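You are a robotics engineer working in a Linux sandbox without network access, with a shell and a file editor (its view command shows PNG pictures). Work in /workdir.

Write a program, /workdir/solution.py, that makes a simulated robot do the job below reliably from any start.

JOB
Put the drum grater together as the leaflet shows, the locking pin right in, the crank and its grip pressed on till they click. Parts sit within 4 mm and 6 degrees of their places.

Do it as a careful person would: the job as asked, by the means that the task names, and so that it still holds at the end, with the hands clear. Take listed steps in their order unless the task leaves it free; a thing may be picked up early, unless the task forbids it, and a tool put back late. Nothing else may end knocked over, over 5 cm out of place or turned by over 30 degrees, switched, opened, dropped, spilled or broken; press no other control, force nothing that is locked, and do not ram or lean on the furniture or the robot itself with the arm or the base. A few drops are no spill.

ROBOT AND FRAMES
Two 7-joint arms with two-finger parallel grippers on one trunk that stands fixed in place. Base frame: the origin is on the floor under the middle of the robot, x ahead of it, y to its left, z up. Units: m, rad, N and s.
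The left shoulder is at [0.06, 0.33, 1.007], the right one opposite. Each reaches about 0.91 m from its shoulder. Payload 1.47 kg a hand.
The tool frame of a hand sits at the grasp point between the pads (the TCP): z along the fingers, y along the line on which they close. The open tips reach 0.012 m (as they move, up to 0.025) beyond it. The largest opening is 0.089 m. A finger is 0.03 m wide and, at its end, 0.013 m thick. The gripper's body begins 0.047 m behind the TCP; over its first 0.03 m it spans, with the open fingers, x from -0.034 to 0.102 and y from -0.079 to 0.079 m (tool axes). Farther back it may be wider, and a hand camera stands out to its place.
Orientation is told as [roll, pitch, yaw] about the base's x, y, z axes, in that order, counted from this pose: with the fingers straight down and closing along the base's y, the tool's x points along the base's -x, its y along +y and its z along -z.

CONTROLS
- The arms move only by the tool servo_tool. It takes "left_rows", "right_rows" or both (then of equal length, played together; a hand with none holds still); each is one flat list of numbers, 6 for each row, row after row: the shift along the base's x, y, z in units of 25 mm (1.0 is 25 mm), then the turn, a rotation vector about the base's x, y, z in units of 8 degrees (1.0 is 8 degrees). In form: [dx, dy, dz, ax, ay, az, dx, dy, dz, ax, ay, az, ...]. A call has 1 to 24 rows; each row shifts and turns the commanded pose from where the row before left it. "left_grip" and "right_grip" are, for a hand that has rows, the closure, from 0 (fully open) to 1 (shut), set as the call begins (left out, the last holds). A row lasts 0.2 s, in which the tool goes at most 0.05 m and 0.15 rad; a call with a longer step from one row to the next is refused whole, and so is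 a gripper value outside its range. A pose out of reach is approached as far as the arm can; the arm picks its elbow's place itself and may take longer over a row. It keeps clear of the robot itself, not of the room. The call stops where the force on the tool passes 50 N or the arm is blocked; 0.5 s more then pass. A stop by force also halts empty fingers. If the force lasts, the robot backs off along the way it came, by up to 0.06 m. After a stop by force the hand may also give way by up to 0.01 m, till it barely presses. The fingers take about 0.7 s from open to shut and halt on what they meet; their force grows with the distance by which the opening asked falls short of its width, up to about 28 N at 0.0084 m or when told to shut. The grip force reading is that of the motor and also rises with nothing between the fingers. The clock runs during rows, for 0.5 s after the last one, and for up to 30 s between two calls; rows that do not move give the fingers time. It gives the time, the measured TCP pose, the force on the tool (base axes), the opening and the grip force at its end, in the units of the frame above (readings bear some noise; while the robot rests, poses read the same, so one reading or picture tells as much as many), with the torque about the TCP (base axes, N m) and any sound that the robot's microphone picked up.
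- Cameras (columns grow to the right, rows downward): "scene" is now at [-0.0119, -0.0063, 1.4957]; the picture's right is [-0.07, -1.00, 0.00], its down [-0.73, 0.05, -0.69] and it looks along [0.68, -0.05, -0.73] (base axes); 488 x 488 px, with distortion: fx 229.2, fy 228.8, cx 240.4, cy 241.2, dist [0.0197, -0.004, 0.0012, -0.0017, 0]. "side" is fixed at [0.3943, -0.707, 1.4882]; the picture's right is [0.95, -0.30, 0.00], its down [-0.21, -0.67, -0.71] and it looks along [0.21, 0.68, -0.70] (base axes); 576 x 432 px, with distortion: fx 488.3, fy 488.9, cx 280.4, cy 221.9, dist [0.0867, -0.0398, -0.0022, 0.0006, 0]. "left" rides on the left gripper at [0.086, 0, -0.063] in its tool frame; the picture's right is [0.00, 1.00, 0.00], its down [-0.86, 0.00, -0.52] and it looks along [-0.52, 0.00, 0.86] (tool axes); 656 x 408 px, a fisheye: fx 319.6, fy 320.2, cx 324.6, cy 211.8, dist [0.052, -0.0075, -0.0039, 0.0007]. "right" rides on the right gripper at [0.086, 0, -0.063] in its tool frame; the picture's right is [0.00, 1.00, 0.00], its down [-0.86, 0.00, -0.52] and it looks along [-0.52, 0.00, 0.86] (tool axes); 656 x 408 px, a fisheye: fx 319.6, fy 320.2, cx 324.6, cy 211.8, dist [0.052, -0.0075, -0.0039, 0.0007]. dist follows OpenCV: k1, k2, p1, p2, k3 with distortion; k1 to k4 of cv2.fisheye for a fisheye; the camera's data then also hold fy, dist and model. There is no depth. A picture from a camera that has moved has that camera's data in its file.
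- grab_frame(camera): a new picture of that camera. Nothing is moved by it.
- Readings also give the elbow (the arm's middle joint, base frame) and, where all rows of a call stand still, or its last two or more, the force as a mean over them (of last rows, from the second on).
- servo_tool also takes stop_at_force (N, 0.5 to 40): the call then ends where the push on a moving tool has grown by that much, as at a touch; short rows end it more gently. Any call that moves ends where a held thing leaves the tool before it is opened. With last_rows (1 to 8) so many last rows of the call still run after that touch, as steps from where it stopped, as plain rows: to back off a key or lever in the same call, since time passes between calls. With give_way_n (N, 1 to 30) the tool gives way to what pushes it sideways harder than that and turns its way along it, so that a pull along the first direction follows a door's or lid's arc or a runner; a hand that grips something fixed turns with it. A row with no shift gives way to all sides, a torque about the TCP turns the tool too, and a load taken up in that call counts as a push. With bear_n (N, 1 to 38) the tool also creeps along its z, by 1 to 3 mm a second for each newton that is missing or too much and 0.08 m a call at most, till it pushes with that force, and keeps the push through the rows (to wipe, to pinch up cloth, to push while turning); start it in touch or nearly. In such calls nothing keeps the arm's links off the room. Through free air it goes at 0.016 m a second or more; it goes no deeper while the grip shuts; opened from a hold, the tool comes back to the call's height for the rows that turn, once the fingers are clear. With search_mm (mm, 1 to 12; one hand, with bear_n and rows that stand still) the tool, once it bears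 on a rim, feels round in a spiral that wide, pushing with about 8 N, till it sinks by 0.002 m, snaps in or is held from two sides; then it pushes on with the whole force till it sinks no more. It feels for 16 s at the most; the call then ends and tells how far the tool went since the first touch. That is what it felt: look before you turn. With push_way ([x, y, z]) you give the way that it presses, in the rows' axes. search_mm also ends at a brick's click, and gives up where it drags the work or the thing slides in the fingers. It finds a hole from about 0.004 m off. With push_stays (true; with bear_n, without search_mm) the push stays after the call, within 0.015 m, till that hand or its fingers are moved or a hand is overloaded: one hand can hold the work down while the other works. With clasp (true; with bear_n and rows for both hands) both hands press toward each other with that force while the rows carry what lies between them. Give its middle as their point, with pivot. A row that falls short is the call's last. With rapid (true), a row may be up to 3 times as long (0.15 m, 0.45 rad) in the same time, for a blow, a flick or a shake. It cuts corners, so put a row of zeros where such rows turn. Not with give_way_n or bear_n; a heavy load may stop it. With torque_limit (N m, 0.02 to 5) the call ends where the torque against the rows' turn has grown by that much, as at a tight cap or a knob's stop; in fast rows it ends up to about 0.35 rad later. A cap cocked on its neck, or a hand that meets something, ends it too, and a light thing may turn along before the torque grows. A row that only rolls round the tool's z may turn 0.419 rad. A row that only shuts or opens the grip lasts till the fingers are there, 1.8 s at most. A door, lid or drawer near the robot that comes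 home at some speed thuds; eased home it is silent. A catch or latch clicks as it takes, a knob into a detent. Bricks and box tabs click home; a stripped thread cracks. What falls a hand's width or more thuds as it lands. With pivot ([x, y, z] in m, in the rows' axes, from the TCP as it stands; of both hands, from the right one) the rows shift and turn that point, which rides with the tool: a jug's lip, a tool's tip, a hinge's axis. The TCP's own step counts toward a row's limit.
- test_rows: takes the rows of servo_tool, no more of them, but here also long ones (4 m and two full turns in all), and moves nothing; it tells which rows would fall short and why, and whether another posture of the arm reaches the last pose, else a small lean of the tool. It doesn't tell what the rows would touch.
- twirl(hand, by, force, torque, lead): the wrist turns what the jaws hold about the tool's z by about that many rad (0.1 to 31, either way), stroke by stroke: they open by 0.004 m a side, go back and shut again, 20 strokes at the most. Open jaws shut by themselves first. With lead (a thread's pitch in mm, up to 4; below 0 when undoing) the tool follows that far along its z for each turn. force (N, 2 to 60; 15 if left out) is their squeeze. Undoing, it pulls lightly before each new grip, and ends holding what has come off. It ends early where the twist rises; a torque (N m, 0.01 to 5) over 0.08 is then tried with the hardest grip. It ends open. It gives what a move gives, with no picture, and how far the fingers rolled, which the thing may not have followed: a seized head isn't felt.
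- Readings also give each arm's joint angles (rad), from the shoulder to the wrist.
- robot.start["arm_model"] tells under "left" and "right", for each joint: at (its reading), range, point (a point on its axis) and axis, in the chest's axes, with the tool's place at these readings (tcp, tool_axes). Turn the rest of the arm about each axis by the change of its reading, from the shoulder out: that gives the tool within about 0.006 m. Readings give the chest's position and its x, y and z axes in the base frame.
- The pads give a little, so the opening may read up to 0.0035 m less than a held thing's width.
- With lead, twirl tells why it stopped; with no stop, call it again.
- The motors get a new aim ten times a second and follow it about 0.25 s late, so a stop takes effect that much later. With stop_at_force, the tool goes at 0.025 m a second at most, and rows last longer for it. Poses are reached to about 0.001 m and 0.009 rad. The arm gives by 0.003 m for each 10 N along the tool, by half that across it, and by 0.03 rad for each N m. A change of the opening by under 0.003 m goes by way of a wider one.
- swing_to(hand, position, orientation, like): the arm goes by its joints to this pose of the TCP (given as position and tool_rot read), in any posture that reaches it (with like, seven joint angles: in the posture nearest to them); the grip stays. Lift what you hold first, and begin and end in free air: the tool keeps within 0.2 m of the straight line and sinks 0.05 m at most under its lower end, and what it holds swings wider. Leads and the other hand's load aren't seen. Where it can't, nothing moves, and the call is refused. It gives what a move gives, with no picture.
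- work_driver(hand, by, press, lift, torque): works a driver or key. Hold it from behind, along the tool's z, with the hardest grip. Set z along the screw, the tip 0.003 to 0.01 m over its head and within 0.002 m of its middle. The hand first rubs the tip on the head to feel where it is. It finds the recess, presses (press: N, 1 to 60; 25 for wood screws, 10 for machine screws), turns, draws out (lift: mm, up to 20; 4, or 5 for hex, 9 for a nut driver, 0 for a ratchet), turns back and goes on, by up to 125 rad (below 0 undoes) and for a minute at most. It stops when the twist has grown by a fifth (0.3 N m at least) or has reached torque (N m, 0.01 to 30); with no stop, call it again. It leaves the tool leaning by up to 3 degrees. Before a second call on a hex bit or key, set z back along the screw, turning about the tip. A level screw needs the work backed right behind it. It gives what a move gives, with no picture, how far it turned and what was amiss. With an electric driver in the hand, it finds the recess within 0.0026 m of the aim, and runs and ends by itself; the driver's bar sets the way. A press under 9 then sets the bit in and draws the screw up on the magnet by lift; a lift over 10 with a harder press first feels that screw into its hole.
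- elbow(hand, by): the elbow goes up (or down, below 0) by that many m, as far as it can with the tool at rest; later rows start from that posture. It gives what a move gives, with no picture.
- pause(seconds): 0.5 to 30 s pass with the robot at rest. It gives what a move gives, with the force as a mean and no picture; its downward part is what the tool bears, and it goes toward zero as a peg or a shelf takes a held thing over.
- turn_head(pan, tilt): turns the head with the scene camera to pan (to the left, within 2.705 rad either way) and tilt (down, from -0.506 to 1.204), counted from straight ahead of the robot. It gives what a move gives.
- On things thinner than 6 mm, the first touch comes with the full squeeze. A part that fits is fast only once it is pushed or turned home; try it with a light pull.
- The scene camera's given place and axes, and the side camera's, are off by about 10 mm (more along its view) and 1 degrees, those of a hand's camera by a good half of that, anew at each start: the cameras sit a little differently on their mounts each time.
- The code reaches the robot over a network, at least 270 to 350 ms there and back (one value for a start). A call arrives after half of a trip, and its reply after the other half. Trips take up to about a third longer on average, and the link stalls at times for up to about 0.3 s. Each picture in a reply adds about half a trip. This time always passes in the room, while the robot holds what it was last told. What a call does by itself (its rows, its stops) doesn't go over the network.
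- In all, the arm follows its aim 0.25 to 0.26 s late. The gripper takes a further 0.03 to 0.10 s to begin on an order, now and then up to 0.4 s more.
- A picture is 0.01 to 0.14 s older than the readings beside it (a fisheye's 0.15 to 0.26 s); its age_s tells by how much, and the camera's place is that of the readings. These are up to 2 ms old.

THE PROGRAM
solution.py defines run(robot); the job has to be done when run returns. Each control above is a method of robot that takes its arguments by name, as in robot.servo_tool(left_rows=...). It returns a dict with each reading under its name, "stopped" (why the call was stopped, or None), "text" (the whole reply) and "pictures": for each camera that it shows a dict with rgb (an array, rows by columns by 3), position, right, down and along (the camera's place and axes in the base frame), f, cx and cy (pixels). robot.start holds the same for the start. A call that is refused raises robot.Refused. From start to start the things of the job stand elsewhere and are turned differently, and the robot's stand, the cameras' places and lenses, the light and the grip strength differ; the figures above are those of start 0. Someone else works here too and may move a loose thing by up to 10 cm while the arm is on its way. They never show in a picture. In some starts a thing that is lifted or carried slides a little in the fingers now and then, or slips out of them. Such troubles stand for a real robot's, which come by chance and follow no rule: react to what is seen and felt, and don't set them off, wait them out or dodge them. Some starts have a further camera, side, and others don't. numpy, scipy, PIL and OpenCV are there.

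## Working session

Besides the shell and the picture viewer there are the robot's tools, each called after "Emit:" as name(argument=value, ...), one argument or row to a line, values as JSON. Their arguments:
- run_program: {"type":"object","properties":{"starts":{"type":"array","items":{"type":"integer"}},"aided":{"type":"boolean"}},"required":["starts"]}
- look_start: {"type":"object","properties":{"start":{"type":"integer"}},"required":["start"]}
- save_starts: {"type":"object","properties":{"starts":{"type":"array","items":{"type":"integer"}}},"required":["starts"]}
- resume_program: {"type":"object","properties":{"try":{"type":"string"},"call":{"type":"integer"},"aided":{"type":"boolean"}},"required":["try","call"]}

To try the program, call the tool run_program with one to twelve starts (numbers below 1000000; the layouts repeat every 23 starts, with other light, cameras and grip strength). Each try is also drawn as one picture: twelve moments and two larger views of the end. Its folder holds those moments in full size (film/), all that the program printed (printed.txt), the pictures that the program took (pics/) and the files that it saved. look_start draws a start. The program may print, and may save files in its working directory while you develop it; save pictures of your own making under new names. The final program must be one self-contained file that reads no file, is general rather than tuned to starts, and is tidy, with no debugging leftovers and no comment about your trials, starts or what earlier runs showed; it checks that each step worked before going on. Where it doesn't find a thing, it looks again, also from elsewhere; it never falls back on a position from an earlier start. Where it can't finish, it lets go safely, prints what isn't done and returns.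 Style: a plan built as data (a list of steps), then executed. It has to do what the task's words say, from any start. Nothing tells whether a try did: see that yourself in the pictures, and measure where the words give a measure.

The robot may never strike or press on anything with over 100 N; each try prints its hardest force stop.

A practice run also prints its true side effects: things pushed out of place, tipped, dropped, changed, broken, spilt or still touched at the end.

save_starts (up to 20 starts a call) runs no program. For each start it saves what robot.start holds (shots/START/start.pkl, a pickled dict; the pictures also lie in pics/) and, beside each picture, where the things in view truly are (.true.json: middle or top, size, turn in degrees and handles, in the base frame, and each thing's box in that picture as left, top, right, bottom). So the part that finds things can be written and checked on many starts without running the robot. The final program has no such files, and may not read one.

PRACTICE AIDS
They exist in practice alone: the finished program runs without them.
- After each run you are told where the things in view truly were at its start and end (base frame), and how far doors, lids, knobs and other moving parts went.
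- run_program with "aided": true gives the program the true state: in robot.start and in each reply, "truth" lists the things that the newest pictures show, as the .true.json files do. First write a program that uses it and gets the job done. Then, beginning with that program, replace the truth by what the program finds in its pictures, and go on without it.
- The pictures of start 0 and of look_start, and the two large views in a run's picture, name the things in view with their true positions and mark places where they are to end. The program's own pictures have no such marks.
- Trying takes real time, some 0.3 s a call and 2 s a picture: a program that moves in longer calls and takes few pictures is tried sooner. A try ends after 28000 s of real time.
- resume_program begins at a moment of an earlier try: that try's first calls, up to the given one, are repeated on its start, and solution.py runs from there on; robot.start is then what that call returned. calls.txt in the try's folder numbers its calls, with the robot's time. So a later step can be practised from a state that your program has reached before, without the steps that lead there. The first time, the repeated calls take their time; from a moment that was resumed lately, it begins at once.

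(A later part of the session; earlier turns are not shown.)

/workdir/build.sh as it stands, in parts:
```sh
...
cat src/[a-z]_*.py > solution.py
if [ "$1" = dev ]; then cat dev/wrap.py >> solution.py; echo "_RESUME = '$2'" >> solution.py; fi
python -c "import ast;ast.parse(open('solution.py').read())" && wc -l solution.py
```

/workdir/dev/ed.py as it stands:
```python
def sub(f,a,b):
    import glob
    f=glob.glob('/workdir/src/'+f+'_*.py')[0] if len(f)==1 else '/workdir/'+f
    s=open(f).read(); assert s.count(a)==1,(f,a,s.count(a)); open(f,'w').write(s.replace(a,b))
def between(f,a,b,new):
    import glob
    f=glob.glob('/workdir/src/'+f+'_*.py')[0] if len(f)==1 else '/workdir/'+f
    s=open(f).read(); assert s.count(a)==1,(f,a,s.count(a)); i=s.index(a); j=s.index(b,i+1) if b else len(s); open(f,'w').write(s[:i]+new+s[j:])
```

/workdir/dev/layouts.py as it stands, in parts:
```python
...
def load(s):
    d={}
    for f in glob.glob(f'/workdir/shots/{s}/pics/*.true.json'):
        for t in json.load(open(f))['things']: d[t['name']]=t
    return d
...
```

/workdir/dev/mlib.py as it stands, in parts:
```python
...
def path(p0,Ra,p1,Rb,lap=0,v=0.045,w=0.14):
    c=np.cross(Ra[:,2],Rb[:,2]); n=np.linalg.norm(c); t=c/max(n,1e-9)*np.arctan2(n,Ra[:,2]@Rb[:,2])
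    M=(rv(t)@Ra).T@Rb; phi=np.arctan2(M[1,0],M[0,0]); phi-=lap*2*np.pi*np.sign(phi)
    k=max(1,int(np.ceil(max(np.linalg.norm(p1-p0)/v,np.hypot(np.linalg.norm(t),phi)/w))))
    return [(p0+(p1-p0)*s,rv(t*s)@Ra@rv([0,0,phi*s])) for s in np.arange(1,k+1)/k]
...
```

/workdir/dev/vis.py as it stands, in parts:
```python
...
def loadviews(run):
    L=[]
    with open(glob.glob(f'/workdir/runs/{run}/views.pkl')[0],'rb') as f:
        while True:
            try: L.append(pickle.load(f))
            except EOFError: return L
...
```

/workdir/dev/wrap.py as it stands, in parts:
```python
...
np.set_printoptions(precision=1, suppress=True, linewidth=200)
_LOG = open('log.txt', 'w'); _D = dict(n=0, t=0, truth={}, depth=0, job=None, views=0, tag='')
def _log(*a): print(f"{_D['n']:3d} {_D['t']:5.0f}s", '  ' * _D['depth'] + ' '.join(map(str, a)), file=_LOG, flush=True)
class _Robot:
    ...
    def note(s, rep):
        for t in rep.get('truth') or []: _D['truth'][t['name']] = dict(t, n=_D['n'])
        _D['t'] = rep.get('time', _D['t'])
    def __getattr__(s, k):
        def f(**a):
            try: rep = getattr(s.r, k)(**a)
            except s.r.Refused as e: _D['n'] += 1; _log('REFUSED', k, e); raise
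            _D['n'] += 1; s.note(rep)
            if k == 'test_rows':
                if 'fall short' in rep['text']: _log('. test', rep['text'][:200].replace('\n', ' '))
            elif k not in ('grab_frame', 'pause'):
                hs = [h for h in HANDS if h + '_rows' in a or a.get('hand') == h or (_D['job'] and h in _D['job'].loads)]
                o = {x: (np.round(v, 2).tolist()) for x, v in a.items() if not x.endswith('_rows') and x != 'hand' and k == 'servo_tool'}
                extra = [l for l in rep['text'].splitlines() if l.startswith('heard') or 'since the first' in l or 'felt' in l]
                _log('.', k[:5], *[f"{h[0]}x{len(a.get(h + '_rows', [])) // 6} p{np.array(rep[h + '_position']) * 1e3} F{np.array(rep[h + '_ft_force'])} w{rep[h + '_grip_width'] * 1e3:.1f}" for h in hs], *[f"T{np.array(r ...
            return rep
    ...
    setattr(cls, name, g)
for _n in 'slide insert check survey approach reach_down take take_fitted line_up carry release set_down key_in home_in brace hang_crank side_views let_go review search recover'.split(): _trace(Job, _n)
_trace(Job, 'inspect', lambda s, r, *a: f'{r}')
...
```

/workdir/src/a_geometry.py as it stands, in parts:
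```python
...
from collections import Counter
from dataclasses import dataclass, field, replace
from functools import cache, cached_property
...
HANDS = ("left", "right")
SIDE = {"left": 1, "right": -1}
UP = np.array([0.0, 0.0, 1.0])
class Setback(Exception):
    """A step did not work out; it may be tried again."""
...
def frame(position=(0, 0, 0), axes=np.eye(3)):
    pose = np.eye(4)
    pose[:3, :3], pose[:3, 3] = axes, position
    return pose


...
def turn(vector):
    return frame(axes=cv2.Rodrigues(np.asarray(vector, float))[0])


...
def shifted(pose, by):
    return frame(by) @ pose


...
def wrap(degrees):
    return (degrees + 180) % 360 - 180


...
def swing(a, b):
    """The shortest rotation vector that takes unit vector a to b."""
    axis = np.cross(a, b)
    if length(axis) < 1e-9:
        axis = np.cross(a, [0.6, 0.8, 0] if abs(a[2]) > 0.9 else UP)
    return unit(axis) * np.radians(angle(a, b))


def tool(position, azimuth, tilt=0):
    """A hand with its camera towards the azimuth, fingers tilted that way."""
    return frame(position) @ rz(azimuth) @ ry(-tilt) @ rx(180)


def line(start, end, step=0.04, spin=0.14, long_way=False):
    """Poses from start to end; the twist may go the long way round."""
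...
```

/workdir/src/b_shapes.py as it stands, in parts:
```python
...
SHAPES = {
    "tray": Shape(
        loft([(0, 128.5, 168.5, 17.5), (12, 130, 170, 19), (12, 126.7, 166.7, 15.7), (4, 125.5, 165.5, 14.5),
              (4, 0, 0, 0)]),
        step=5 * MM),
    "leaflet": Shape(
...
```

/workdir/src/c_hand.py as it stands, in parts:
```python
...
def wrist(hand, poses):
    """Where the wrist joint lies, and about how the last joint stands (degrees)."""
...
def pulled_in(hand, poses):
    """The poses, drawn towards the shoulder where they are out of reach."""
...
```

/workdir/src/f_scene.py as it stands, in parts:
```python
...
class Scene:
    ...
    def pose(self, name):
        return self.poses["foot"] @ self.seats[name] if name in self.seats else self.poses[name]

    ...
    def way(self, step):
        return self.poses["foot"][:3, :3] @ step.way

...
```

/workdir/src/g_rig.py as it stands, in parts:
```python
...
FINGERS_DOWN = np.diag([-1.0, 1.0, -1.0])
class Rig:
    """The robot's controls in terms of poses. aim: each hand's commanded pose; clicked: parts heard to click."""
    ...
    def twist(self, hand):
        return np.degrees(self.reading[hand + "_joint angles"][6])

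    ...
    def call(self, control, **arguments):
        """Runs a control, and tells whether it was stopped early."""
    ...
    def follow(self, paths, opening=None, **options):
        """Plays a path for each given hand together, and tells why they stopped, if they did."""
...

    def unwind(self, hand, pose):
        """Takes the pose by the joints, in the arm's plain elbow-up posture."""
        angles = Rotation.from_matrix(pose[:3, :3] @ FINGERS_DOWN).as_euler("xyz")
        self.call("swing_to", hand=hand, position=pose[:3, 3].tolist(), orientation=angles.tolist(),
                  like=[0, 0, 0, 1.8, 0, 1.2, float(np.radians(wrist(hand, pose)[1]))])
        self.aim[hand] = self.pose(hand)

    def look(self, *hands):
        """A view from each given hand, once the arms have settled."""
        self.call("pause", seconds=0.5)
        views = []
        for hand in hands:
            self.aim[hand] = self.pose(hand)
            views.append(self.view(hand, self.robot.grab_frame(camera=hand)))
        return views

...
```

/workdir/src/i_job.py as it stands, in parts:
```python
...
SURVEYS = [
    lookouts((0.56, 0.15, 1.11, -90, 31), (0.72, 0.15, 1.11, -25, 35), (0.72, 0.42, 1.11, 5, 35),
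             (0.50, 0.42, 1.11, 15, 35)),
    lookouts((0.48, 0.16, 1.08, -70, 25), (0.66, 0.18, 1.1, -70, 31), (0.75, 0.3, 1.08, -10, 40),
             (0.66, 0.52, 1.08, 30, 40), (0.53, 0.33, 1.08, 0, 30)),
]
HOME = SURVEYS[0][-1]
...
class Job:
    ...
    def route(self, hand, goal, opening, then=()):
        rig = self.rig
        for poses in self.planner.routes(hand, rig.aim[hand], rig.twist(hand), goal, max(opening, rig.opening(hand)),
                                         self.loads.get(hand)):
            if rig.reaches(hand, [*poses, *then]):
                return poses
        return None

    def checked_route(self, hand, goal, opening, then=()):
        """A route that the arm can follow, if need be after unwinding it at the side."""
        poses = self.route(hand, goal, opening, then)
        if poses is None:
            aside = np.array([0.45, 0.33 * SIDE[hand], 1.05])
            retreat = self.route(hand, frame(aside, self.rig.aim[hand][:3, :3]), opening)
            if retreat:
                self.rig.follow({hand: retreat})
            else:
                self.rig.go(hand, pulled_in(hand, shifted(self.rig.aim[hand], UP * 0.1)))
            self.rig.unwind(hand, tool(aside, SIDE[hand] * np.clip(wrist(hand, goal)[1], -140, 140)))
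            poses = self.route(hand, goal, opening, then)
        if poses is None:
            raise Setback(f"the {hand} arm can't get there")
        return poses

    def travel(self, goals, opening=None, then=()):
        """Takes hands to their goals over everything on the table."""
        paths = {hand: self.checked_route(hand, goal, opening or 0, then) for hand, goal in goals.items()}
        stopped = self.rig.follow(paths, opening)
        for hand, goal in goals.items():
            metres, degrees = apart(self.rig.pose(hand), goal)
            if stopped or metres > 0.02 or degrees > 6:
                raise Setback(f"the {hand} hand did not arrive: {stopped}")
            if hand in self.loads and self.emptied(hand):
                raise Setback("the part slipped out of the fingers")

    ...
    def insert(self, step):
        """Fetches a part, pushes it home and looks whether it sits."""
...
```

```bash
cd /workdir; dev/L 024_start57 | grep -n -B14 -A12 "blocked" | cut -c1-190; dev/L 024_start47 | grep -B22 -A3 -m1 "REFUSED" | cut -c1-260
```

```text
39- 39 84s release left
40- 40 85s . servo lx1 p[490.7 34.9 806. ] F[-1.5 -0.1 -0.5] w71.2 
41- 41 87s . servo lx8 p[489.4 34.5 870.1] F[-0.1 1. -0.8] w71.2 
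42- 43 89s sight_part tub -> off1.5 merit0.76 est[-0.6 -0.5 -1.2] true[-0.7 0.2 0. ] tilt0
43- 43 89s inspect tub -> True
44- 43 89s insert column
45- 43 89s next_move column -> 
46- 43 89s approach 
47- 45 93s . servo lx12 p[465.8 362.3 901.7] F[ 0. 0.5 -0.4] w44.3 
48- 47 95s in_place column -> True score0.75 seen239 err[ 0.6 -0.5 -0. ] yaw-0.3 tilt0 
49- 47 95s confirm column -> False err[ 0.5 -0.5 -0. ] yaw-0.2 tilt0 
50- 47 95s next_move column -> 
51- 47 95s approach 
52- 49 104s . servo lx24 p[461.7 364.1 902.5] F[-0.2 0.5 0.7] w44.3 
53: 50 106s . servo lx2 p[461. 366.8 903.8] F[-0.2 0.1 -0.9] w44.3 stopped in row 2 (left hand): the arm was blocked (forearm on something outside)
54: 50 106s SETBACK the left hand did not arrive: stopped in row 2 (left hand): the arm was blocked (forearm on something outside); the commanded pose is now the measured one
55- 50 106s review column
56- 50 106s let_go
57- 50 106s survey 
58- 53 110s . servo lx15 p[462.7 207.9 984.9] F[0.6 0.4 1.7] w88.7 rx15 p[ 463.1 -208.6 986.6] F[0.2 0.3 0.3] w88.6 
59- 59 116s . servo lx7 p[ 643.7 221.1 1002.7] F[ 0.1 -0.1 0.4] w88.7 rx7 p[ 645.8 -218.9 1001.3] F[ 0. -0.5 0.1] w88.6 
60- 65 123s . servo lx11 p[727.5 302.8 977.1] F[ 0.6 -0.2 -0.5] w88.7 rx11 p[ 724.9 -305.1 977.6] F[-0.1 1.5 0.2] w88.6 
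61- 71 129s . servo lx8 p[637.3 507.7 977.2] F[-0.2 -1.3 0.1] w88.7 rx8 p[ 637.6 -506.9 977.4] F[0.3 0. 0.1] w88.6 
62- 77 135s . servo lx8 p[485.7 331.7 982.1] F[ 0.5 -0.9 0.3] w88.7 rx8 p[ 486.7 -331.3 982.3] F[-0.5 0.1 -0.6] w88.6 
63- 80 137s find column -> 0.65 err[ 0.4 -0.5 -0. ] yaw-0.1 tilt0 
64- 80 137s find housing -> 0.68 err[ 0.8 -0.6 -0. ] yaw0.4 tilt0 
65- 80 137s find pin -> 0.70 err[ 1.3 -1.6 -0.4] yaw-0.9 tilt90 
66- 80 137s find drum -> 0.71 err[ 1. -0.5 0.4] yaw-17.7 tilt90 
 84 201s . servo rx15 p[625. 12.5 807.9] F[ 0. -0.1 0.1] w55.5 sf5 stopped in row 15 (right hand): F
 84 201s release right
 85 202s . servo rx1 p[626.2 12.4 807.9] F[ 0.1 0.1 -0.6] w71.4 
 86 205s . servo rx7 p[624.3 12.4 873.7] F[ 0.2 -0.2 -0.8] w71.4 
 88 206s sight_part tub -> off1.4 merit0.70 est[-0.7 -0.4 -1.1] true[-1.3 0.2 0. ] tilt0
 88 206s inspect tub -> True
 88 206s insert column
 88 206s next_move column -> 
 88 206s approach 
 90 212s . servo rx19 p[ 468. -411.1 1009.4] F[-0.3 -0.4 0.6] w71.4 
 92 216s . servo lx12 p[628.9 374.8 895.9] F[ 0.3 0.6 -0.6] w44.1 
 94 217s in_place column -> True score0.72 seen151 err[-0.2 0. -0. ] yaw-0.6 tilt0 
 94 217s confirm column -> True err[-0.2 0.1 -0. ] yaw-0.8 tilt0 
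 94 217s take 
 94 217s reach_down left 
 95 225s . servo lx15 p[647.1 373.5 831. ] F[ 0.3 0.3 -0.5] w44.1 sf7 
 97 226s in_place column -> True score0.68 seen224 err[-0.5 -0.3 -0. ] yaw-0.6 tilt0 
 98 229s . servo lx1 p[646.8 373.8 830.6] F[ 0.1 -0.5 0.2] w30.0 
 99 230s . servo lx3 p[646.7 373.8 849.2] F[-0.8 0. -2.6] w30.0 
 99 230s carry 
100 230s . test left hand would fall short: row 16 (row 16: joint 1 at its end (1 is at the shoulder); short by 0.026 m and 0.017 rad; another posture of the arm reaches the last pose)
102 235s . servo lx15 p[ 450.4 328.7 1048.6] F[ 0. -0.7 -3. ] w30.0 
103 235s REFUSED swing_to it found no way there; nothing moved
103 235s SETBACK swing_to was refused: it found no way there; nothing moved
103 235s review column
103 235s let_go
```

View /workdir/runs/024_start57/film.png

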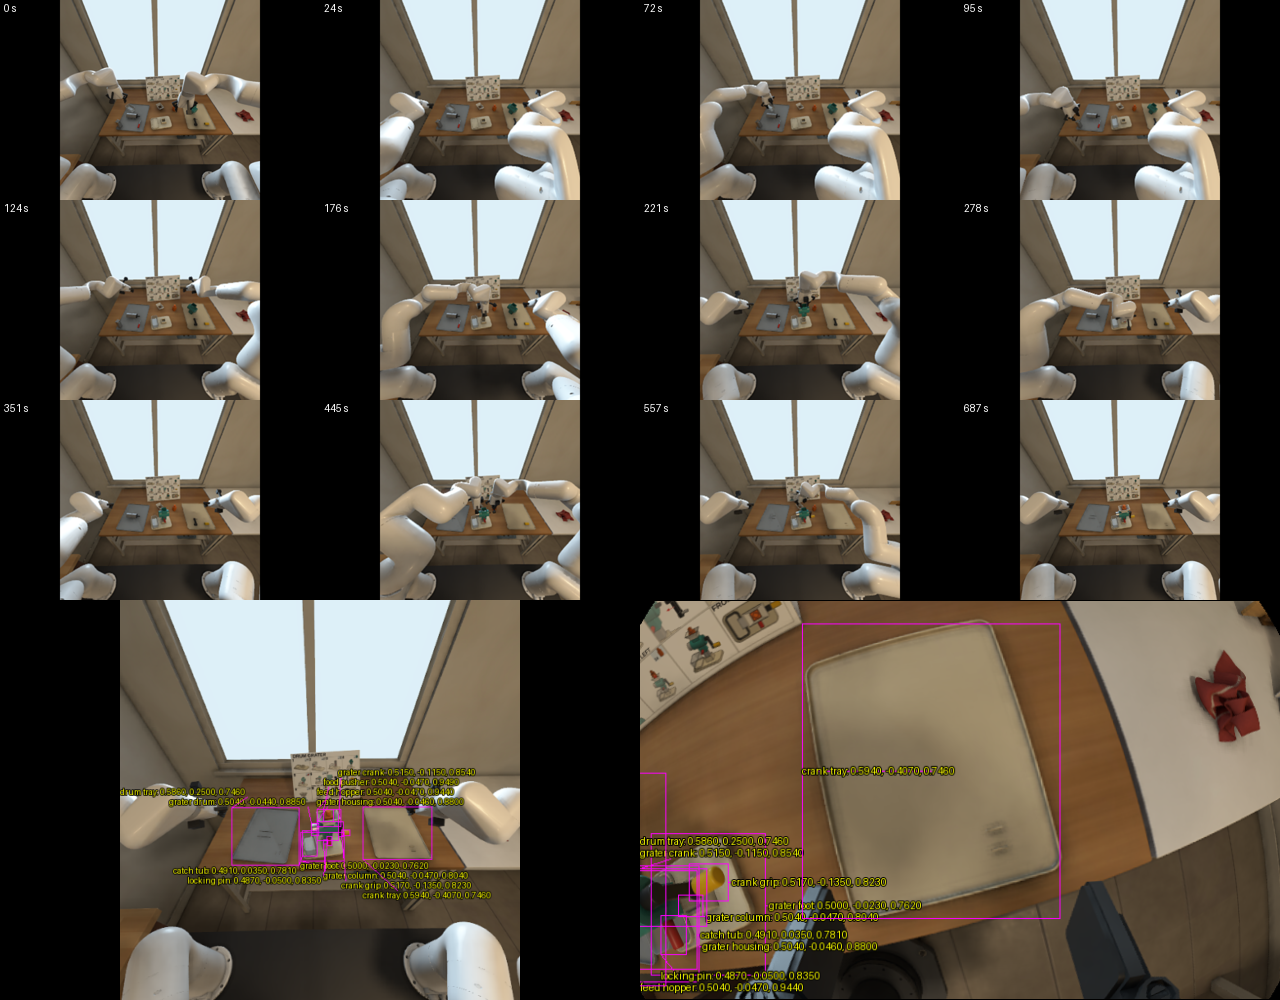

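```bash
cd /workdir; cat > solution.py <<'E'
import numpy as np, pickle
def run(robot):
    out=[]
    print(robot.start['arm_model']['left'])
    for pan in (1.5,-1.5):
        robot.turn_head(pan=pan,tilt=0.7)
        r=robot.grab_frame(camera='scene'); out.append(r['pictures']['scene'])
        for t in r.get('truth') or []:
            if 'grater' not in t['name']: print(pan,t['name'],t['centre'],t['size'],t['foot_top_z'])
    pickle.dump(out,open('head.pkl','wb'))
E
cat dev/kin.py | head -40
```

```text
import numpy as np
from scipy.spatial.transform import Rotation as Rot
def skew(a): return np.array([[0,-a[2],a[1]],[a[2],0,-a[0]],[-a[1],a[0],0]])
class Arm:
    def __init__(s,start,h):
        m=start['arm_model'][h]; c=np.array(start['chest position']); A=np.array(start['chest axes']).T
        s.at=np.array(m['at']); s.lo,s.hi=np.array(m['range']).T
        s.pt=np.array(m['point'])@A.T+c; ax=np.array(m['axis'])@A.T; s.ax=ax/np.linalg.norm(ax,axis=1)[:,None]
        s.K=[skew(a) for a in s.ax]; s.K2=[k@k for k in s.K]
        s.tcp=A@np.array(m['tcp'])+c; s.Rt=Rot.from_matrix(A@np.array(m['tool_axes']).T).as_matrix()
    def fk(s,q):
        R=np.eye(3); t=np.zeros(3); P=np.zeros((7,3)); W=np.zeros((7,3))
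        for i in range(7):
            P[i]=R@s.pt[i]+t; W[i]=R@s.ax[i]; d=q[i]-s.at[i]
            R=R@(np.eye(3)+np.sin(d)*s.K[i]+(1-np.cos(d))*s.K2[i]); t=P[i]-R@s.pt[i]
        return R@s.tcp+t,R@s.Rt,P,W
    def ik(s,p,R,q0,it=60,margin=0.03):
        q=np.array(q0,float)
        for _ in range(it):
            a,Ra,P,W=s.fk(q); e=np.r_[p-a,0.2*Rot.from_matrix(R@Ra.T).as_rotvec()]
            n=np.linalg.norm(e)
            if n<2e-4: break
            J=np.r_[np.cross(W,a-P).T,0.2*W.T]
            if n>0.08: e*=0.08/n
            q=np.clip(q+J.T@np.linalg.solve(J@J.T+2e-4*np.eye(6),e),s.lo+margin,s.hi-margin)
        return q,n
```

Emit:
run_program(
  starts=[57,47],
  aided=true,
)

```text
start 57: the program ran to its end; ended at 7 s after 4 calls; force stops 0; side effects: none; picture: runs/025_start57/film.png
truly, at the start (base frame, m): grater foot middle [0.5, -0.023, 0.762], turned -81.0 degrees; catch tub middle [0.677, 0.314, 0.769], turned -35.0 degrees; grater column middle [0.463, 0.363, 0.792], turned 161.0 degrees; grater housing middle [0.628, -0.358, 0.804], turned -145.0 degrees; locking pin middle [0.486, 0.187, 0.752], turned -97.0 degrees; grater drum middle [0.572, 0.258, 0.767], turned 3.0 degrees; feed hopper middle [0.703, -0.018, 0.757], turned -150.0 degrees; food pusher middle [0.667, -0.178, 0.781], turned 128.0 degrees; grater crank middle [0.5, -0.368, 0.756], turned -1.0 degrees; crank grip middle [0.477, -0.465, 0.756], turned 89.0 degrees; drum tray middle [0.587, 0.251, 0.746], turned -97.0 degrees; crank tray middle [0.593, -0.407, 0.746], turned -91.0 degrees
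truly, at the end (base frame, m): grater foot middle [0.5, -0.023, 0.762], turned -81.0 degrees; catch tub middle [0.677, 0.314, 0.769], turned -35.0 degrees; grater column middle [0.463, 0.363, 0.792], turned 161.0 degrees; grater housing middle [0.628, -0.358, 0.804], turned -145.0 degrees; locking pin middle [0.486, 0.187, 0.752], turned -97.0 degrees; grater drum middle [0.572, 0.258, 0.767], turned 3.0 degrees; feed hopper middle [0.703, -0.018, 0.757], turned -150.0 degrees; food pusher middle [0.667, -0.178, 0.781], turned 128.0 degrees; grater crank middle [0.5, -0.368, 0.756], turned -1.0 degrees; crank grip middle [0.477, -0.465, 0.756], turned 89.0 degrees; drum tray middle [0.587, 0.251, 0.746], turned -97.0 degrees; crank tray middle [0.593, -0.407, 0.746], turned -91.0 degrees
{'at': [1.87675, -0.83758, -1.4275, 1.82387, -0.82903, 1.50535, -2.55115], 'range': [[-3.05433, 3.05433], [-2.02458, 2.05949], [-3.05433, 3.05433], [-0.05236, 3.15905], [-3.05433, 3.05433], [-1.65806, 3.10669], [-3.05433, 3.05433]], 'point': [[0.06, 0.33, 0.0], [0.06, 0.33, 0.0], [0.1256, 0.5376, 0.1961], [0.1736, 0.5172, 0.2017], [0.4924, 0.3729, 0.2317], [0.4924, 0.3729, 0.2317], [0.5556, 0.3307, 0.1348]], 'axis': [[0.0, 0.0, -1.0], [0.9536, -0.3012, 0.0], [-0.2238, -0.7086, -0.6692], [0.3357, 0.5886, -0.7355], [-0.8298, 0.5543, 0.0648], [0.5555, 0.8315, 0.0003], [-0.0007, 0.0001, 1.0]], 'slides': [False, False, False, False, False, False, False], 'tcp': [0.5557, 0.3307, -0.015], 'tool_axes': [[-1.0, -0.0015, -0.0007], [-0.0015, 1.0, -0.0001], [0.0007, -0.0001, -1.0]]}
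1.5 catch tub [0.677, 0.314, 0.769] [0.056, 0.108, 0.05] [0.744, 0.794]
1.5 locking pin [0.486, 0.187, 0.752] [0.015, 0.015, 0.082] [0.744, 0.759]
1.5 feed hopper [0.703, -0.018, 0.757] [0.092, 0.058, 0.034] [0.74, 0.774]
1.5 food pusher [0.667, -0.178, 0.781] [0.035, 0.035, 0.082] [0.74, 0.822]
1.5 crank grip [0.477, -0.465, 0.756] [0.023, 0.023, 0.038] [0.744, 0.767]
1.5 drum tray [0.587, 0.251, 0.746] [0.26, 0.34, 0.012] [0.74, 0.752]
1.5 crank tray [0.593, -0.407, 0.746] [0.26, 0.34, 0.012] [0.74, 0.752]
-1.5 catch tub [0.677, 0.314, 0.769] [0.056, 0.108, 0.05] [0.744, 0.794]
-1.5 locking pin [0.486, 0.187, 0.752] [0.015, 0.015, 0.082] [0.744, 0.759]
-1.5 feed hopper [0.703, -0.018, 0.757] [0.092, 0.058, 0.034] [0.74, 0.774]
-1.5 food pusher [0.667, -0.178, 0.781] [0.035, 0.035, 0.082] [0.74, 0.822]
-1.5 crank grip [0.477, -0.465, 0.756] [0.023, 0.023, 0.038] [0.744, 0.767]
-1.5 drum tray [0.587, 0.251, 0.746] [0.26, 0.34, 0.012] [0.74, 0.752]
-1.5 crank tray [0.593, -0.407, 0.746] [0.26, 0.34, 0.012] [0.74, 0.752]

start 47: the program ran to its end; ended at 7 s after 4 calls; force stops 0; side effects: none; picture: runs/025_start47/film.png
truly, at the start (base frame, m): grater foot middle [0.626, -0.083, 0.762], turned 85.0 degrees; catch tub middle [0.847, 0.262, 0.769], turned -2.0 degrees; grater column middle [0.649, 0.372, 0.788], turned -101.0 degrees; grater housing middle [0.854, -0.061, 0.8], turned -34.0 degrees; locking pin middle [0.658, 0.146, 0.752], turned -98.0 degrees; grater drum middle [0.745, 0.216, 0.767], turned 80.0 degrees; feed hopper middle [0.757, -0.359, 0.761], turned 83.0 degrees; food pusher middle [0.85, -0.359, 0.785], turned -21.0 degrees; grater crank middle [0.639, -0.409, 0.756], turned 5.0 degrees; crank grip middle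 [0.627, -0.508, 0.756], turned 96.0 degrees; drum tray middle [0.759, 0.209, 0.746], turned -97.0 degrees
truly, at the end (base frame, m): grater foot middle [0.626, -0.083, 0.762], turned 85.0 degrees; catch tub middle [0.847, 0.262, 0.769], turned -2.0 degrees; grater column middle [0.649, 0.372, 0.788], turned -101.0 degrees; grater housing middle [0.854, -0.061, 0.8], turned -34.0 degrees; locking pin middle [0.658, 0.146, 0.752], turned -98.0 degrees; grater drum middle [0.745, 0.216, 0.767], turned 80.0 degrees; feed hopper middle [0.757, -0.359, 0.761], turned 83.0 degrees; food pusher middle [0.85, -0.359, 0.785], turned -21.0 degrees; grater crank middle [0.639, -0.409, 0.756], turned 5.0 degrees; crank grip middle [0.627, -0.508, 0.756], turned 96.0 degrees; drum tray middle [0.759, 0.209, 0.746], turned -97.0 degrees
{'at': [0.88349, -0.15848, -0.37298, 2.03924, -0.06056, 1.25088, -2.60752], 'range': [[-3.05433, 3.05433], [-2.02458, 2.05949], [-3.05433, 3.05433], [-0.05236, 3.15905], [-3.05433, 3.05433], [-1.65806, 3.10669], [-3.05433, 3.05433]], 'point': [[0.06, 0.33, 0.0], [0.06, 0.33, 0.0], [0.0307, 0.3657, 0.2893], [0.0761, 0.3406, 0.297], [0.3793, 0.1668, 0.2627], [0.3793, 0.1668, 0.2627], [0.4447, 0.1282, 0.1657]], 'axis': [[0.0, 0.0, -1.0], [0.7729, 0.6345, 0.0], [0.1002, -0.122, -0.9875], [0.4914, 0.869, -0.0575], [-0.8172, 0.4829, 0.3147], [0.5088, 0.8609, 0.0], [0.0001, -0.0001, 1.0]], 'slides': [False, False, False, False, False, False, False], 'tcp': [0.4447, 0.1282, 0.0159], 'tool_axes': [[-1.0, -0.0003, 0.0001], [-0.0003, 1.0, 0.0001], [-0.0001, 0.0001, -1.0]]}
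1.5 catch tub [0.847, 0.262, 0.769] [0.056, 0.108, 0.05] [0.744, 0.794]
1.5 locking pin [0.658, 0.146, 0.752] [0.015, 0.015, 0.082] [0.744, 0.759]
1.5 feed hopper [0.757, -0.359, 0.761] [0.092, 0.058, 0.034] [0.744, 0.778]
1.5 food pusher [0.85, -0.359, 0.785] [0.035, 0.035, 0.082] [0.744, 0.826]
1.5 crank grip [0.627, -0.508, 0.756] [0.023, 0.023, 0.038] [0.744, 0.767]
1.5 drum tray [0.759, 0.209, 0.746] [0.26, 0.34, 0.012] [0.74, 0.752]
-1.5 catch tub [0.847, 0.262, 0.769] [0.056, 0.108, 0.05] [0.744, 0.794]
-1.5 locking pin [0.658, 0.146, 0.752] [0.015, 0.015, 0.082] [0.744, 0.759]
-1.5 feed hopper [0.757, -0.359, 0.761] [0.092, 0.058, 0.034] [0.744, 0.778]
-1.5 food pusher [0.85, -0.359, 0.785] [0.035, 0.035, 0.082] [0.744, 0.826]
-1.5 crank grip [0.627, -0.508, 0.756] [0.023, 0.023, 0.038] [0.744, 0.767]
-1.5 drum tray [0.759, 0.209, 0.746] [0.26, 0.34, 0.012] [0.74, 0.752]
```

```bash
cd /workdir; python - <<'E'
import pickle,numpy as np,cv2
ims=[np.hstack([p['rgb'] for p in pickle.load(open(f'runs/025_start{s}/head.pkl','rb'))]) for s in (57,47)]
cv2.imwrite('pics/a.png',np.vstack(ims)[:,:,::-1])
import glob
for s in (57,):
    for p in pickle.load(open(f'runs/025_start{s}/head.pkl','rb')): print({k:np.round(v,3).tolist() for k,v in p.items() if k in('position','right','down','along','f','cx','cy')})
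E
python - <<'E'
import sys; sys.path.insert(0,'/workdir/dev')
from vis import *
seen={}
for r in sorted(glob.glob('/workdir/runs/02[234]_*')):
    for l in loadviews(r.split('/')[-1]):
        for t in l['truth'] or []:
            if t['name'].split()[-1] not in SHAPES: seen[r[-8:],t['name']]=t
for k,t in seen.items(): print(k,t['centre'],t['size'],t['foot_top_z'])
E
```

```text
{'position': [-0.095, 0.096, 1.506], 'right': [0.997, -0.072, 0.0], 'down': [-0.047, -0.643, -0.765], 'along': [0.055, 0.763, -0.644], 'f': 216.2, 'cx': 240.4, 'cy': 241.2}
{'position': [-0.095, -0.096, 1.506], 'right': [-0.997, -0.072, 0.0], 'down': [-0.046, 0.643, -0.765], 'along': [0.055, -0.763, -0.644], 'f': 216.2, 'cx': 240.4, 'cy': 241.2}
('2_start4', 'processor work bowl') [0.1, 0.61, 0.961] [0.219, 0.179, 0.161] [0.88, 1.041]
('3_start0', 'processor work bowl') [0.15, 0.71, 0.961] [0.219, 0.179, 0.161] [0.88, 1.041]
('3_start1', 'processor work bowl') [0.2, 0.61, 0.961] [0.219, 0.179, 0.161] [0.88, 1.041]Traceback (most recent call last):
  File "<stdin>", line 8, in <module>
KeyError: 'size'
```

View /workdir/pics/a.png

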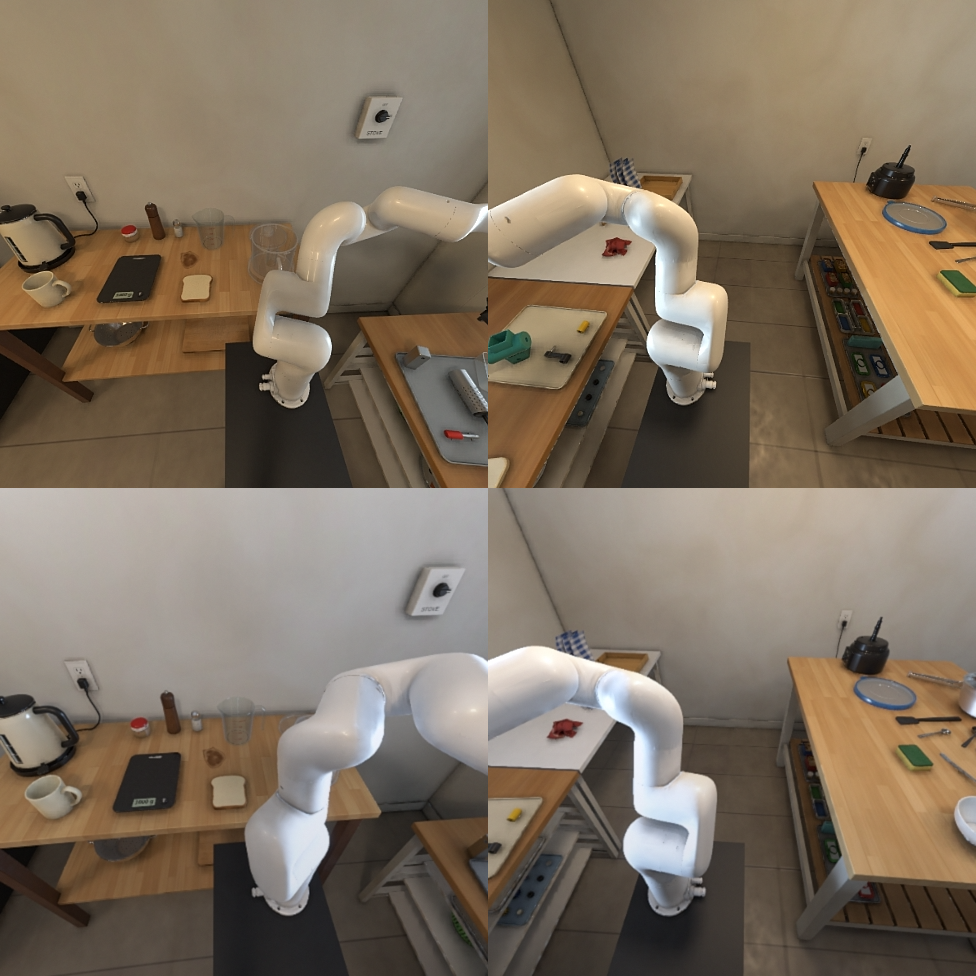

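```bash
cd /workdir; cat src/[a-z]_*.py > solution.py; cat >> solution.py <<'E'

def run(robot):
    np.set_printoptions(precision=2,suppress=True,linewidth=200)
    rig=Rig(robot); out=open('log.txt','w')
    def show(tag):
        for h in HANDS[:1]: print(tag,f"t{rig.reading['time']:.0f}",np.array(rig.reading[h+'_joint angles']),np.array(rig.reading[h+'_elbow']),f"tw{np.radians(wrist(h,rig.pose(h))[1]):.2f}",file=out,flush=True)
    h='left'; show('start')
    rig.unwind(h,rig.pose(h)); show('unwound')
    goals=[g[h] for g in SURVEYS[0]]+[tool((.46,.36,.92),160),tool((.46,.36,.92),70),tool((.46,.36,.92),-20),tool((.5,-.04,.95),-20),tool((.5,-.04,.95),-110),tool((.72,.3,.92),-20,20),tool((.5,.2,.92),100),tool((.5,0,.97),90),HOME[h],tool((.7,.3,.92),-100),tool((.5,0,.97),-90),HOME[h]]
    for g in goals:
        a=rig.aim[h]; p=line(a,g,0.04,0.135); tw=np.unwrap([rig.twist(h),*wrist(h,np.array(p))[1]],period=360)
        if abs(tw[-1])>175: p=line(a,g,0.04,0.135,True)
        st=rig.follow({h:p}); show(f'{g[:3,3]} {st or ""}')
    rig.call('elbow',hand=h,by=0.2); show('elbow'); print(rig.reading['text'][:300],file=out)
    rig.unwind(h,rig.pose(h)); show('unwound')
E
```

```text
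(no output)
```

Emit:
run_program(
  starts=[57],
)

```text
start 57: the program ran to its end; ended at 61 s after 19 calls; force stops 0; side effects: none; picture: runs/026_start57/film.png
truly, at the start (base frame, m): grater foot middle [0.5, -0.023, 0.762], turned -81.0 degrees; catch tub middle [0.677, 0.314, 0.769], turned -35.0 degrees; grater column middle [0.463, 0.363, 0.792], turned 161.0 degrees; grater housing middle [0.628, -0.358, 0.804], turned -145.0 degrees; locking pin middle [0.486, 0.187, 0.752], turned -97.0 degrees; grater drum middle [0.572, 0.258, 0.767], turned 3.0 degrees; feed hopper middle [0.703, -0.018, 0.757], turned -150.0 degrees; food pusher middle [0.667, -0.178, 0.781], turned 128.0 degrees; grater crank middle [0.5, -0.368, 0.756], turned -1.0 degrees; crank grip middle [0.477, -0.465, 0.756], turned 89.0 degrees; drum tray middle [0.587, 0.251, 0.746], turned -97.0 degrees; crank tray middle [0.593, -0.407, 0.746], turned -91.0 degrees
truly, at the end (base frame, m): grater foot middle [0.5, -0.023, 0.762], turned -81.0 degrees; catch tub middle [0.677, 0.314, 0.769], turned -35.0 degrees; grater column middle [0.463, 0.363, 0.792], turned 161.0 degrees; grater housing middle [0.628, -0.358, 0.804], turned -145.0 degrees; locking pin middle [0.486, 0.187, 0.752], turned -97.0 degrees; grater drum middle [0.572, 0.258, 0.767], turned 3.0 degrees; feed hopper middle [0.703, -0.018, 0.757], turned -150.0 degrees; food pusher middle [0.667, -0.178, 0.781], turned 128.0 degrees; grater crank middle [0.5, -0.368, 0.756], turned -1.0 degrees; crank grip middle [0.477, -0.465, 0.756], turned 89.0 degrees; drum tray middle [0.587, 0.251, 0.746], turned -97.0 degrees; crank tray middle [0.593, -0.407, 0.746], turned -91.0 degrees
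```

```bash
cd /workdir; cat runs/026_start57/log.txt
```

```text
start t0 [ 1.88 -0.84 -1.43  1.82 -0.83  1.5  -2.55] [0.17 0.52 1.21] tw-3.14
unwound t4 [-0.94  0.12  0.98  1.89 -0.1   1.19 -3.06] [0.13 0.35 1.29] tw-3.14
[0.56 0.19 1.01]  t8 [-0.8   0.16  0.9   1.88  0.46  1.15 -1.66] [0.14 0.36 1.29] tw-1.33
[0.69 0.16 1.01]  t10 [-0.32  0.27  0.59  1.89 -0.04  0.42 -0.19] [0.18 0.34 1.28] tw-0.22
[0.69 0.42 1.01]  t13 [-0.48  0.17  0.35  1.98 -0.04  0.38 -0.04] [0.16 0.36 1.29] tw-0.07
[0.47 0.41 1.01]  t15 [-0.47 -0.63  0.31  2.71  0.3   0.43 -0.14] [-0.05  0.25  1.28] tw0.07
[0.46 0.36 0.92]  t20 [-1.28 -0.4   1.14  2.34  0.43  1.02  2.39] [0.08 0.23 1.29] tw2.72
[0.46 0.36 0.92]  t23 [-0.99 -0.27  0.88  2.37  0.25  0.96  0.95] [0.07 0.27 1.3 ] tw1.15
[0.46 0.36 0.92]  t26 [-0.76 -0.21  0.67  2.37  0.17  0.95 -0.56] [0.07 0.29 1.3 ] tw-0.43
[ 0.5  -0.04  0.95]  t30 [-0.02  0.53  0.91  1.6  -0.44  1.22  0.63] [0.24 0.29 1.24] tw0.35
[ 0.5  -0.04  0.95]  t33 [-0.17  0.7   1.2   1.57 -0.67  1.32 -0.82] [0.27 0.32 1.22] tw-1.23
[0.72 0.3  0.92]  t36 [-0.69  0.67  0.9   1.63 -0.57  0.77  0.01] [0.24 0.43 1.22] tw-0.34
[0.5  0.2  0.92]  t40 [-0.45  0.03  0.75  2.16 -0.04  0.96  2.06] [0.12 0.32 1.3 ] tw2.04
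[0.5  0.   0.97]  t42 [-0.09  0.4   0.88  1.67 -0.33  1.23  2.44] [0.21 0.3  1.26] tw2.21
[0.47 0.41 1.01]  t46 [-0.25 -0.6   0.07  2.72 -0.    0.41  0.07] [-0.06  0.3   1.28] tw0.07
[0.7  0.3  0.92]  t50 [-0.08  0.66  0.18  1.26 -0.12  1.23 -1.64] [0.28 0.34 1.21] tw-1.70
[0.5  0.   0.97]  t53 [ 0.32  0.28  0.36  1.7  -0.1   1.18 -0.86] [0.18 0.27 1.27] tw-0.93
[0.47 0.41 1.01]  t58 [-0.17 -0.58 -0.02  2.71 -0.13  0.41  0.17] [-0.06  0.31  1.28] tw0.08
elbow t59 [-0.17 -0.59 -0.02  2.71 -0.13  0.41  0.17] [-0.06  0.31  1.28] tw0.08
time: 59.1
left_position: [0.4695, 0.4107, 1.007]
left_tool_rot: [-0.004, 0.611, -2.887]
left_ft_force: [-0.2, -0.5, 0.2]
left_ft_torque: [0.0, -0.01, 0.01]
left_grip_width: 0.0886
left_finger_force: 0.1
left_joint angles: [-0.173, -0.586, -0.016, 2.71, -0.127, 0.41, 0.169]
left_elbow: [-0.0571, 0.3
unwound t61 [ 0.43 -0.69 -0.6   2.66 -0.82  0.58  0.67] [-0.07  0.42  1.26] tw0.08
```

```bash
cd /workdir/dev; python - <<'E'
from ed import *
between('g','    def unwind(','    def look(','''    def raise_elbow(self, hand):
        """Lifts an elbow that has drifted aside, so that the arm stays above what stands beside the robot."""
        _, lean, swivel = self.reading[hand + "_joint angles"][:3]
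        if abs(swivel) > 0.7 or abs(np.sin(lean) * np.sin(swivel)) > 0.12:
            self.call("elbow", hand=hand, by=0.3)

    def wound(self, hand):
        return abs(self.reading[hand + "_joint angles"][2]) > 1.6

    def unwind(self, hand, pose):
        """Takes the pose by the joints, in the arm's plain elbow-up posture, if there is a way."""
        angles = Rotation.from_matrix(pose[:3, :3] @ FINGERS_DOWN).as_euler("xyz")
        with suppress(Setback):
            self.call("swing_to", hand=hand, position=pose[:3, 3].tolist(), orientation=angles.tolist(),
                      like=[0, 0, 0, 1.87, 0, 1.27, float(np.radians(wrist(hand, pose)[1]))])
        self.aim[hand] = self.pose(hand)

''')
sub('a',"from dataclasses","from contextlib import suppress\nfrom dataclasses")
between('i','    def checked_route(','    def travel(','''    def unwind(self, hand, twist, opening):
        """Resets the arm's posture, at a place where its upper arm stands upright."""
        rig, aside = self.rig, np.array([0.535, 0.33 * SIDE[hand], 1.02])
        upright = (turn(swing(rig.aim[hand][:3, 2], -UP)) @ rig.aim[hand])[:3, :3]
        retreat = self.route(hand, frame(aside, upright), opening)
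        rig.follow({hand: retreat or line(rig.aim[hand], pulled_in(hand, shifted(rig.aim[hand], UP * 0.1)))})
        rig.raise_elbow(hand)
        rig.unwind(hand, tool(aside, SIDE[hand] * np.clip(twist, -140, 140)))

    def checked_route(self, hand, goal, opening, then=()):
        """A route that the arm can follow, if need be after unwinding it."""
        self.rig.raise_elbow(hand)
        poses = None if self.rig.wound(hand) else self.route(hand, goal, opening, then)
        if poses is None:
            self.unwind(hand, wrist(hand, goal)[1], opening)
            poses = self.route(hand, goal, opening, then)
        if poses is None:
            raise Setback(f"the {hand} arm can't get there")
        return poses

''')
sub('dev/wrap.py',"""            _D['n'] += 1; s.note(rep)
""","""            _D['n'] += 1; s.note(rep)
            if 'left_elbow' in rep: print(_D['n'], k[:5], *[np.round(v, 2) for h in HANDS for v in rep[h + '_joint angles'] + rep[h + '_elbow']], file=_ARMS, flush=True)
""")
sub('dev/wrap.py',"_LOG = open('log.txt', 'w');","_LOG = open('log.txt', 'w'); _ARMS = open('arms.txt', 'w');")
sub('dev/wrap.py',"'slide insert check","'unwind slide insert check")
E
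cd ..; for s in 46 54 57; do dev/L 024_start$s | grep -A12 "home_in pin" | cut -c1-150; done;  for s in 46 54 57; do dev/L 024_start$s | grep "sight_part" | tail -9; done
```

```text
152 335s home_in pin left 
153 343s . servo lx24 p[578.8 -11.1 856.7] F[-2.5 0. 1.1] w15.8 sf7 stopped in row 24 (left hand): F
153 343s release left
154 344s . servo lx1 p[579.9 -10. 855.7] F[-0.1 0.3 1.1] w31.3 
155 346s . servo lx7 p[557.3 -10.9 919.1] F[-0.7 -0.2 0.2] w31.3 
157 348s sight_part pin -> off3.6 merit0.71 est[-0.5 -3.6 0.5] true[-0.1 -1.8 -0.5] tilt92
157 348s inspect pin -> True
157 348s insert drum
157 348s next_move drum -> 
157 348s approach 
159 356s . servo lx24 p[626.4 199. 992.4] F[ 0. -0.1 0.6] w60.3 
160 361s . servo lx24 p[686. 374.9 859.5] F[-0.1 0.2 0.1] w60.3 
161 362s . servo lx1 p[685.2 374.6 840.2] F[-0.4 -0.2 0.1] w60.3 
138 311s home_in pin left 
139 318s . servo lx24 p[490.9 -49.5 856. ] F[-1.9 0.4 3.7] w15.6 sf7 stopped in row 24 (left hand): F
139 318s release left
140 319s . servo lx1 p[490.7 -49.4 856. ] F[-1.3 -0.3 1.3] w15.6 
141 320s . servo lx1 p[490.7 -49.4 856. ] F[0.2 0.2 0.7] w31.5 
142 323s . servo lx8 p[470.5 -48. 917.5] F[-0.6 0.6 -0.3] w31.5 
144 324s sight_part pin -> off8.6 merit0.66 est[-0.7 -7.7 3.7] true[ 0.5 -0.9 -0.5] tilt92
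144 324s inspect pin -> False
144 324s SETBACK the pin does not sit right
144 324s review pin
144 324s let_go
144 324s survey 
147 331s . servo lx20 p[462.5 208.9 987.1] F[0.1 1.4 0.4] w88.9 rx20 p[ 460.2 -205.1 987.5] F[ 0.6 0.4 -0.5] w88.8 
142 271s home_in pin left 
143 278s . servo lx24 p[457.8 -56.2 856.8] F[-5. 1. 4.5] w15.7 sf7 
144 279s . servo lx1 p[459. -56.1 857.6] F[-5. 0.7 3.8] w15.7 sf7 
144 279s release left
145 280s . servo lx1 p[459.1 -56.1 857.6] F[-3.9 0.5 2.9] w15.7 
146 282s . servo lx1 p[458.5 -55.1 857.4] F[-1.5 -0.7 0.2] w15.7 
147 283s . servo lx1 p[459.4 -54.6 857.4] F[ 0.4 0.2 -0.4] w31.4 
148 285s . servo lx7 p[439. -57.9 918.2] F[-0.1 0.1 -0.1] w31.4 
150 286s sight_part pin -> off7.0 merit0.73 est[ 0.2 -6.6 2.4] true[ 0.6 -2.1 -0.5] tilt92
150 286s inspect pin -> False
150 286s SETBACK the pin does not sit right
150 286s review pin
150 286s let_go
307 659s sight_part tub -> off0.8 merit0.72 est[ 0.4 0.5 -0.5] true[-0.1 -0. 0. ] tilt0
307 659s sight_part column -> off25.0 merit0.62 est[ 0.4 -1.3 25. ] true[ 1.1 -0.7 0. ] tilt0
307 659s sight_part housing -> off1.3 merit0.58 est[ 1.1 0.6 -0.1] true[ 1.1 -0.7 0. ] tilt0
307 659s sight_part pin -> off2.1 merit0.73 est[ 0.6 -1.9 -0.4] true[ 1. -2.7 -0.5] tilt92
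307 659s sight_part drum -> off2.2 merit0.58 est[-1.7 -0.2 -1.4] true[-1.2 -0.8 -1.3] tilt90
307 659s sight_part crank -> off1.9 merit0.41 est[-1.7 -1.5 -0.7] true[-0.9 -2.1 -1.3] tilt90
307 659s sight_part grip -> off2.8 merit0.67 est[-1.2 -2.5 -0.3] true[-1. -4. -1.3] tilt90
307 659s sight_part hopper -> off1.7 merit0.71 est[1.7 0.2 0.2] true[ 1.1 -0.7 0. ] tilt0
307 659s sight_part pusher -> off0.0 merit0.00 est[ 0. 0. -0.] true[2. 0.4 0. ] tilt0
383 768s sight_part tub -> off1.2 merit0.64 est[1. 0.1 0.7] true[0.7 1. 0. ] tilt0
383 768s sight_part column -> off25.5 merit0.62 est[ 1.1 -0.4 25.4] true[0.1 0.1 0. ] tilt0
383 768s sight_part housing -> off2.8 merit0.57 est[2.8 0.5 0.2] true[-0.9 0. 0. ] tilt0
383 768s sight_part pin -> off1.7 merit0.69 est[-0.3 -1.7 0.1] true[-0.5 -1. -0.5] tilt92
383 768s sight_part drum -> off3.6 merit0.54 est[-3.2 -0.1 -1.6] true[-3.3 0.8 -1.3] tilt90
383 768s sight_part crank -> off3.4 merit0.47 est[-3.1 0. -0.5] true[-2.8 0. -1.3] tilt90
383 768s sight_part grip -> off3.1 merit0.63 est[-3. -0.7 -0.5] true[-3. -0.2 -1.3] tilt90
383 768s sight_part hopper -> off0.7 merit0.81 est[-0. 0.6 0.4] true[0.1 0.1 0. ] tilt0
383 768s sight_part pusher -> off0.0 merit0.00 est[-0. 0. -0.] true[-0. 1.1 0. ] tilt1
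348 664s sight_part tub -> off1.1 merit0.67 est[ 0.4 0.8 -0.6] true[-0.7 0.2 0. ] tilt0
348 664s sight_part column -> off24.6 merit0.49 est[-0.2 -1.3 24.6] true[0.3 0.2 0. ] tilt0
348 664s sight_part housing -> off2.7 merit0.55 est[ 2.6 0.4 -0.2] true[-0.7 0.4 0. ] tilt0
348 664s sight_part pin -> off1.5 merit0.72 est[ 0. -1.5 -0.1] true[ 0.6 -2.1 -0.5] tilt92
348 664s sight_part drum -> off3.3 merit0.56 est[-2.9 -0.4 -1.4] true[-2.9 0.7 -1.3] tilt90
348 664s sight_part crank -> off4.2 merit0.46 est[-3.9 -0.5 -1. ] true[-1.9 0.4 -1.3] tilt90
348 664s sight_part grip -> off4.3 merit0.64 est[-3.7 -2.1 -1. ] true[-2.1 -0.7 -1.3] tilt90
348 664s sight_part hopper -> off0.6 merit0.77 est[0.5 0.2 0. ] true[ 0.3 0.2 -0. ] tilt0
348 664s sight_part pusher -> off0.0 merit0.00 est[0. 0. 0.] true[ 0.3 0.2 -0. ] tilt0
```

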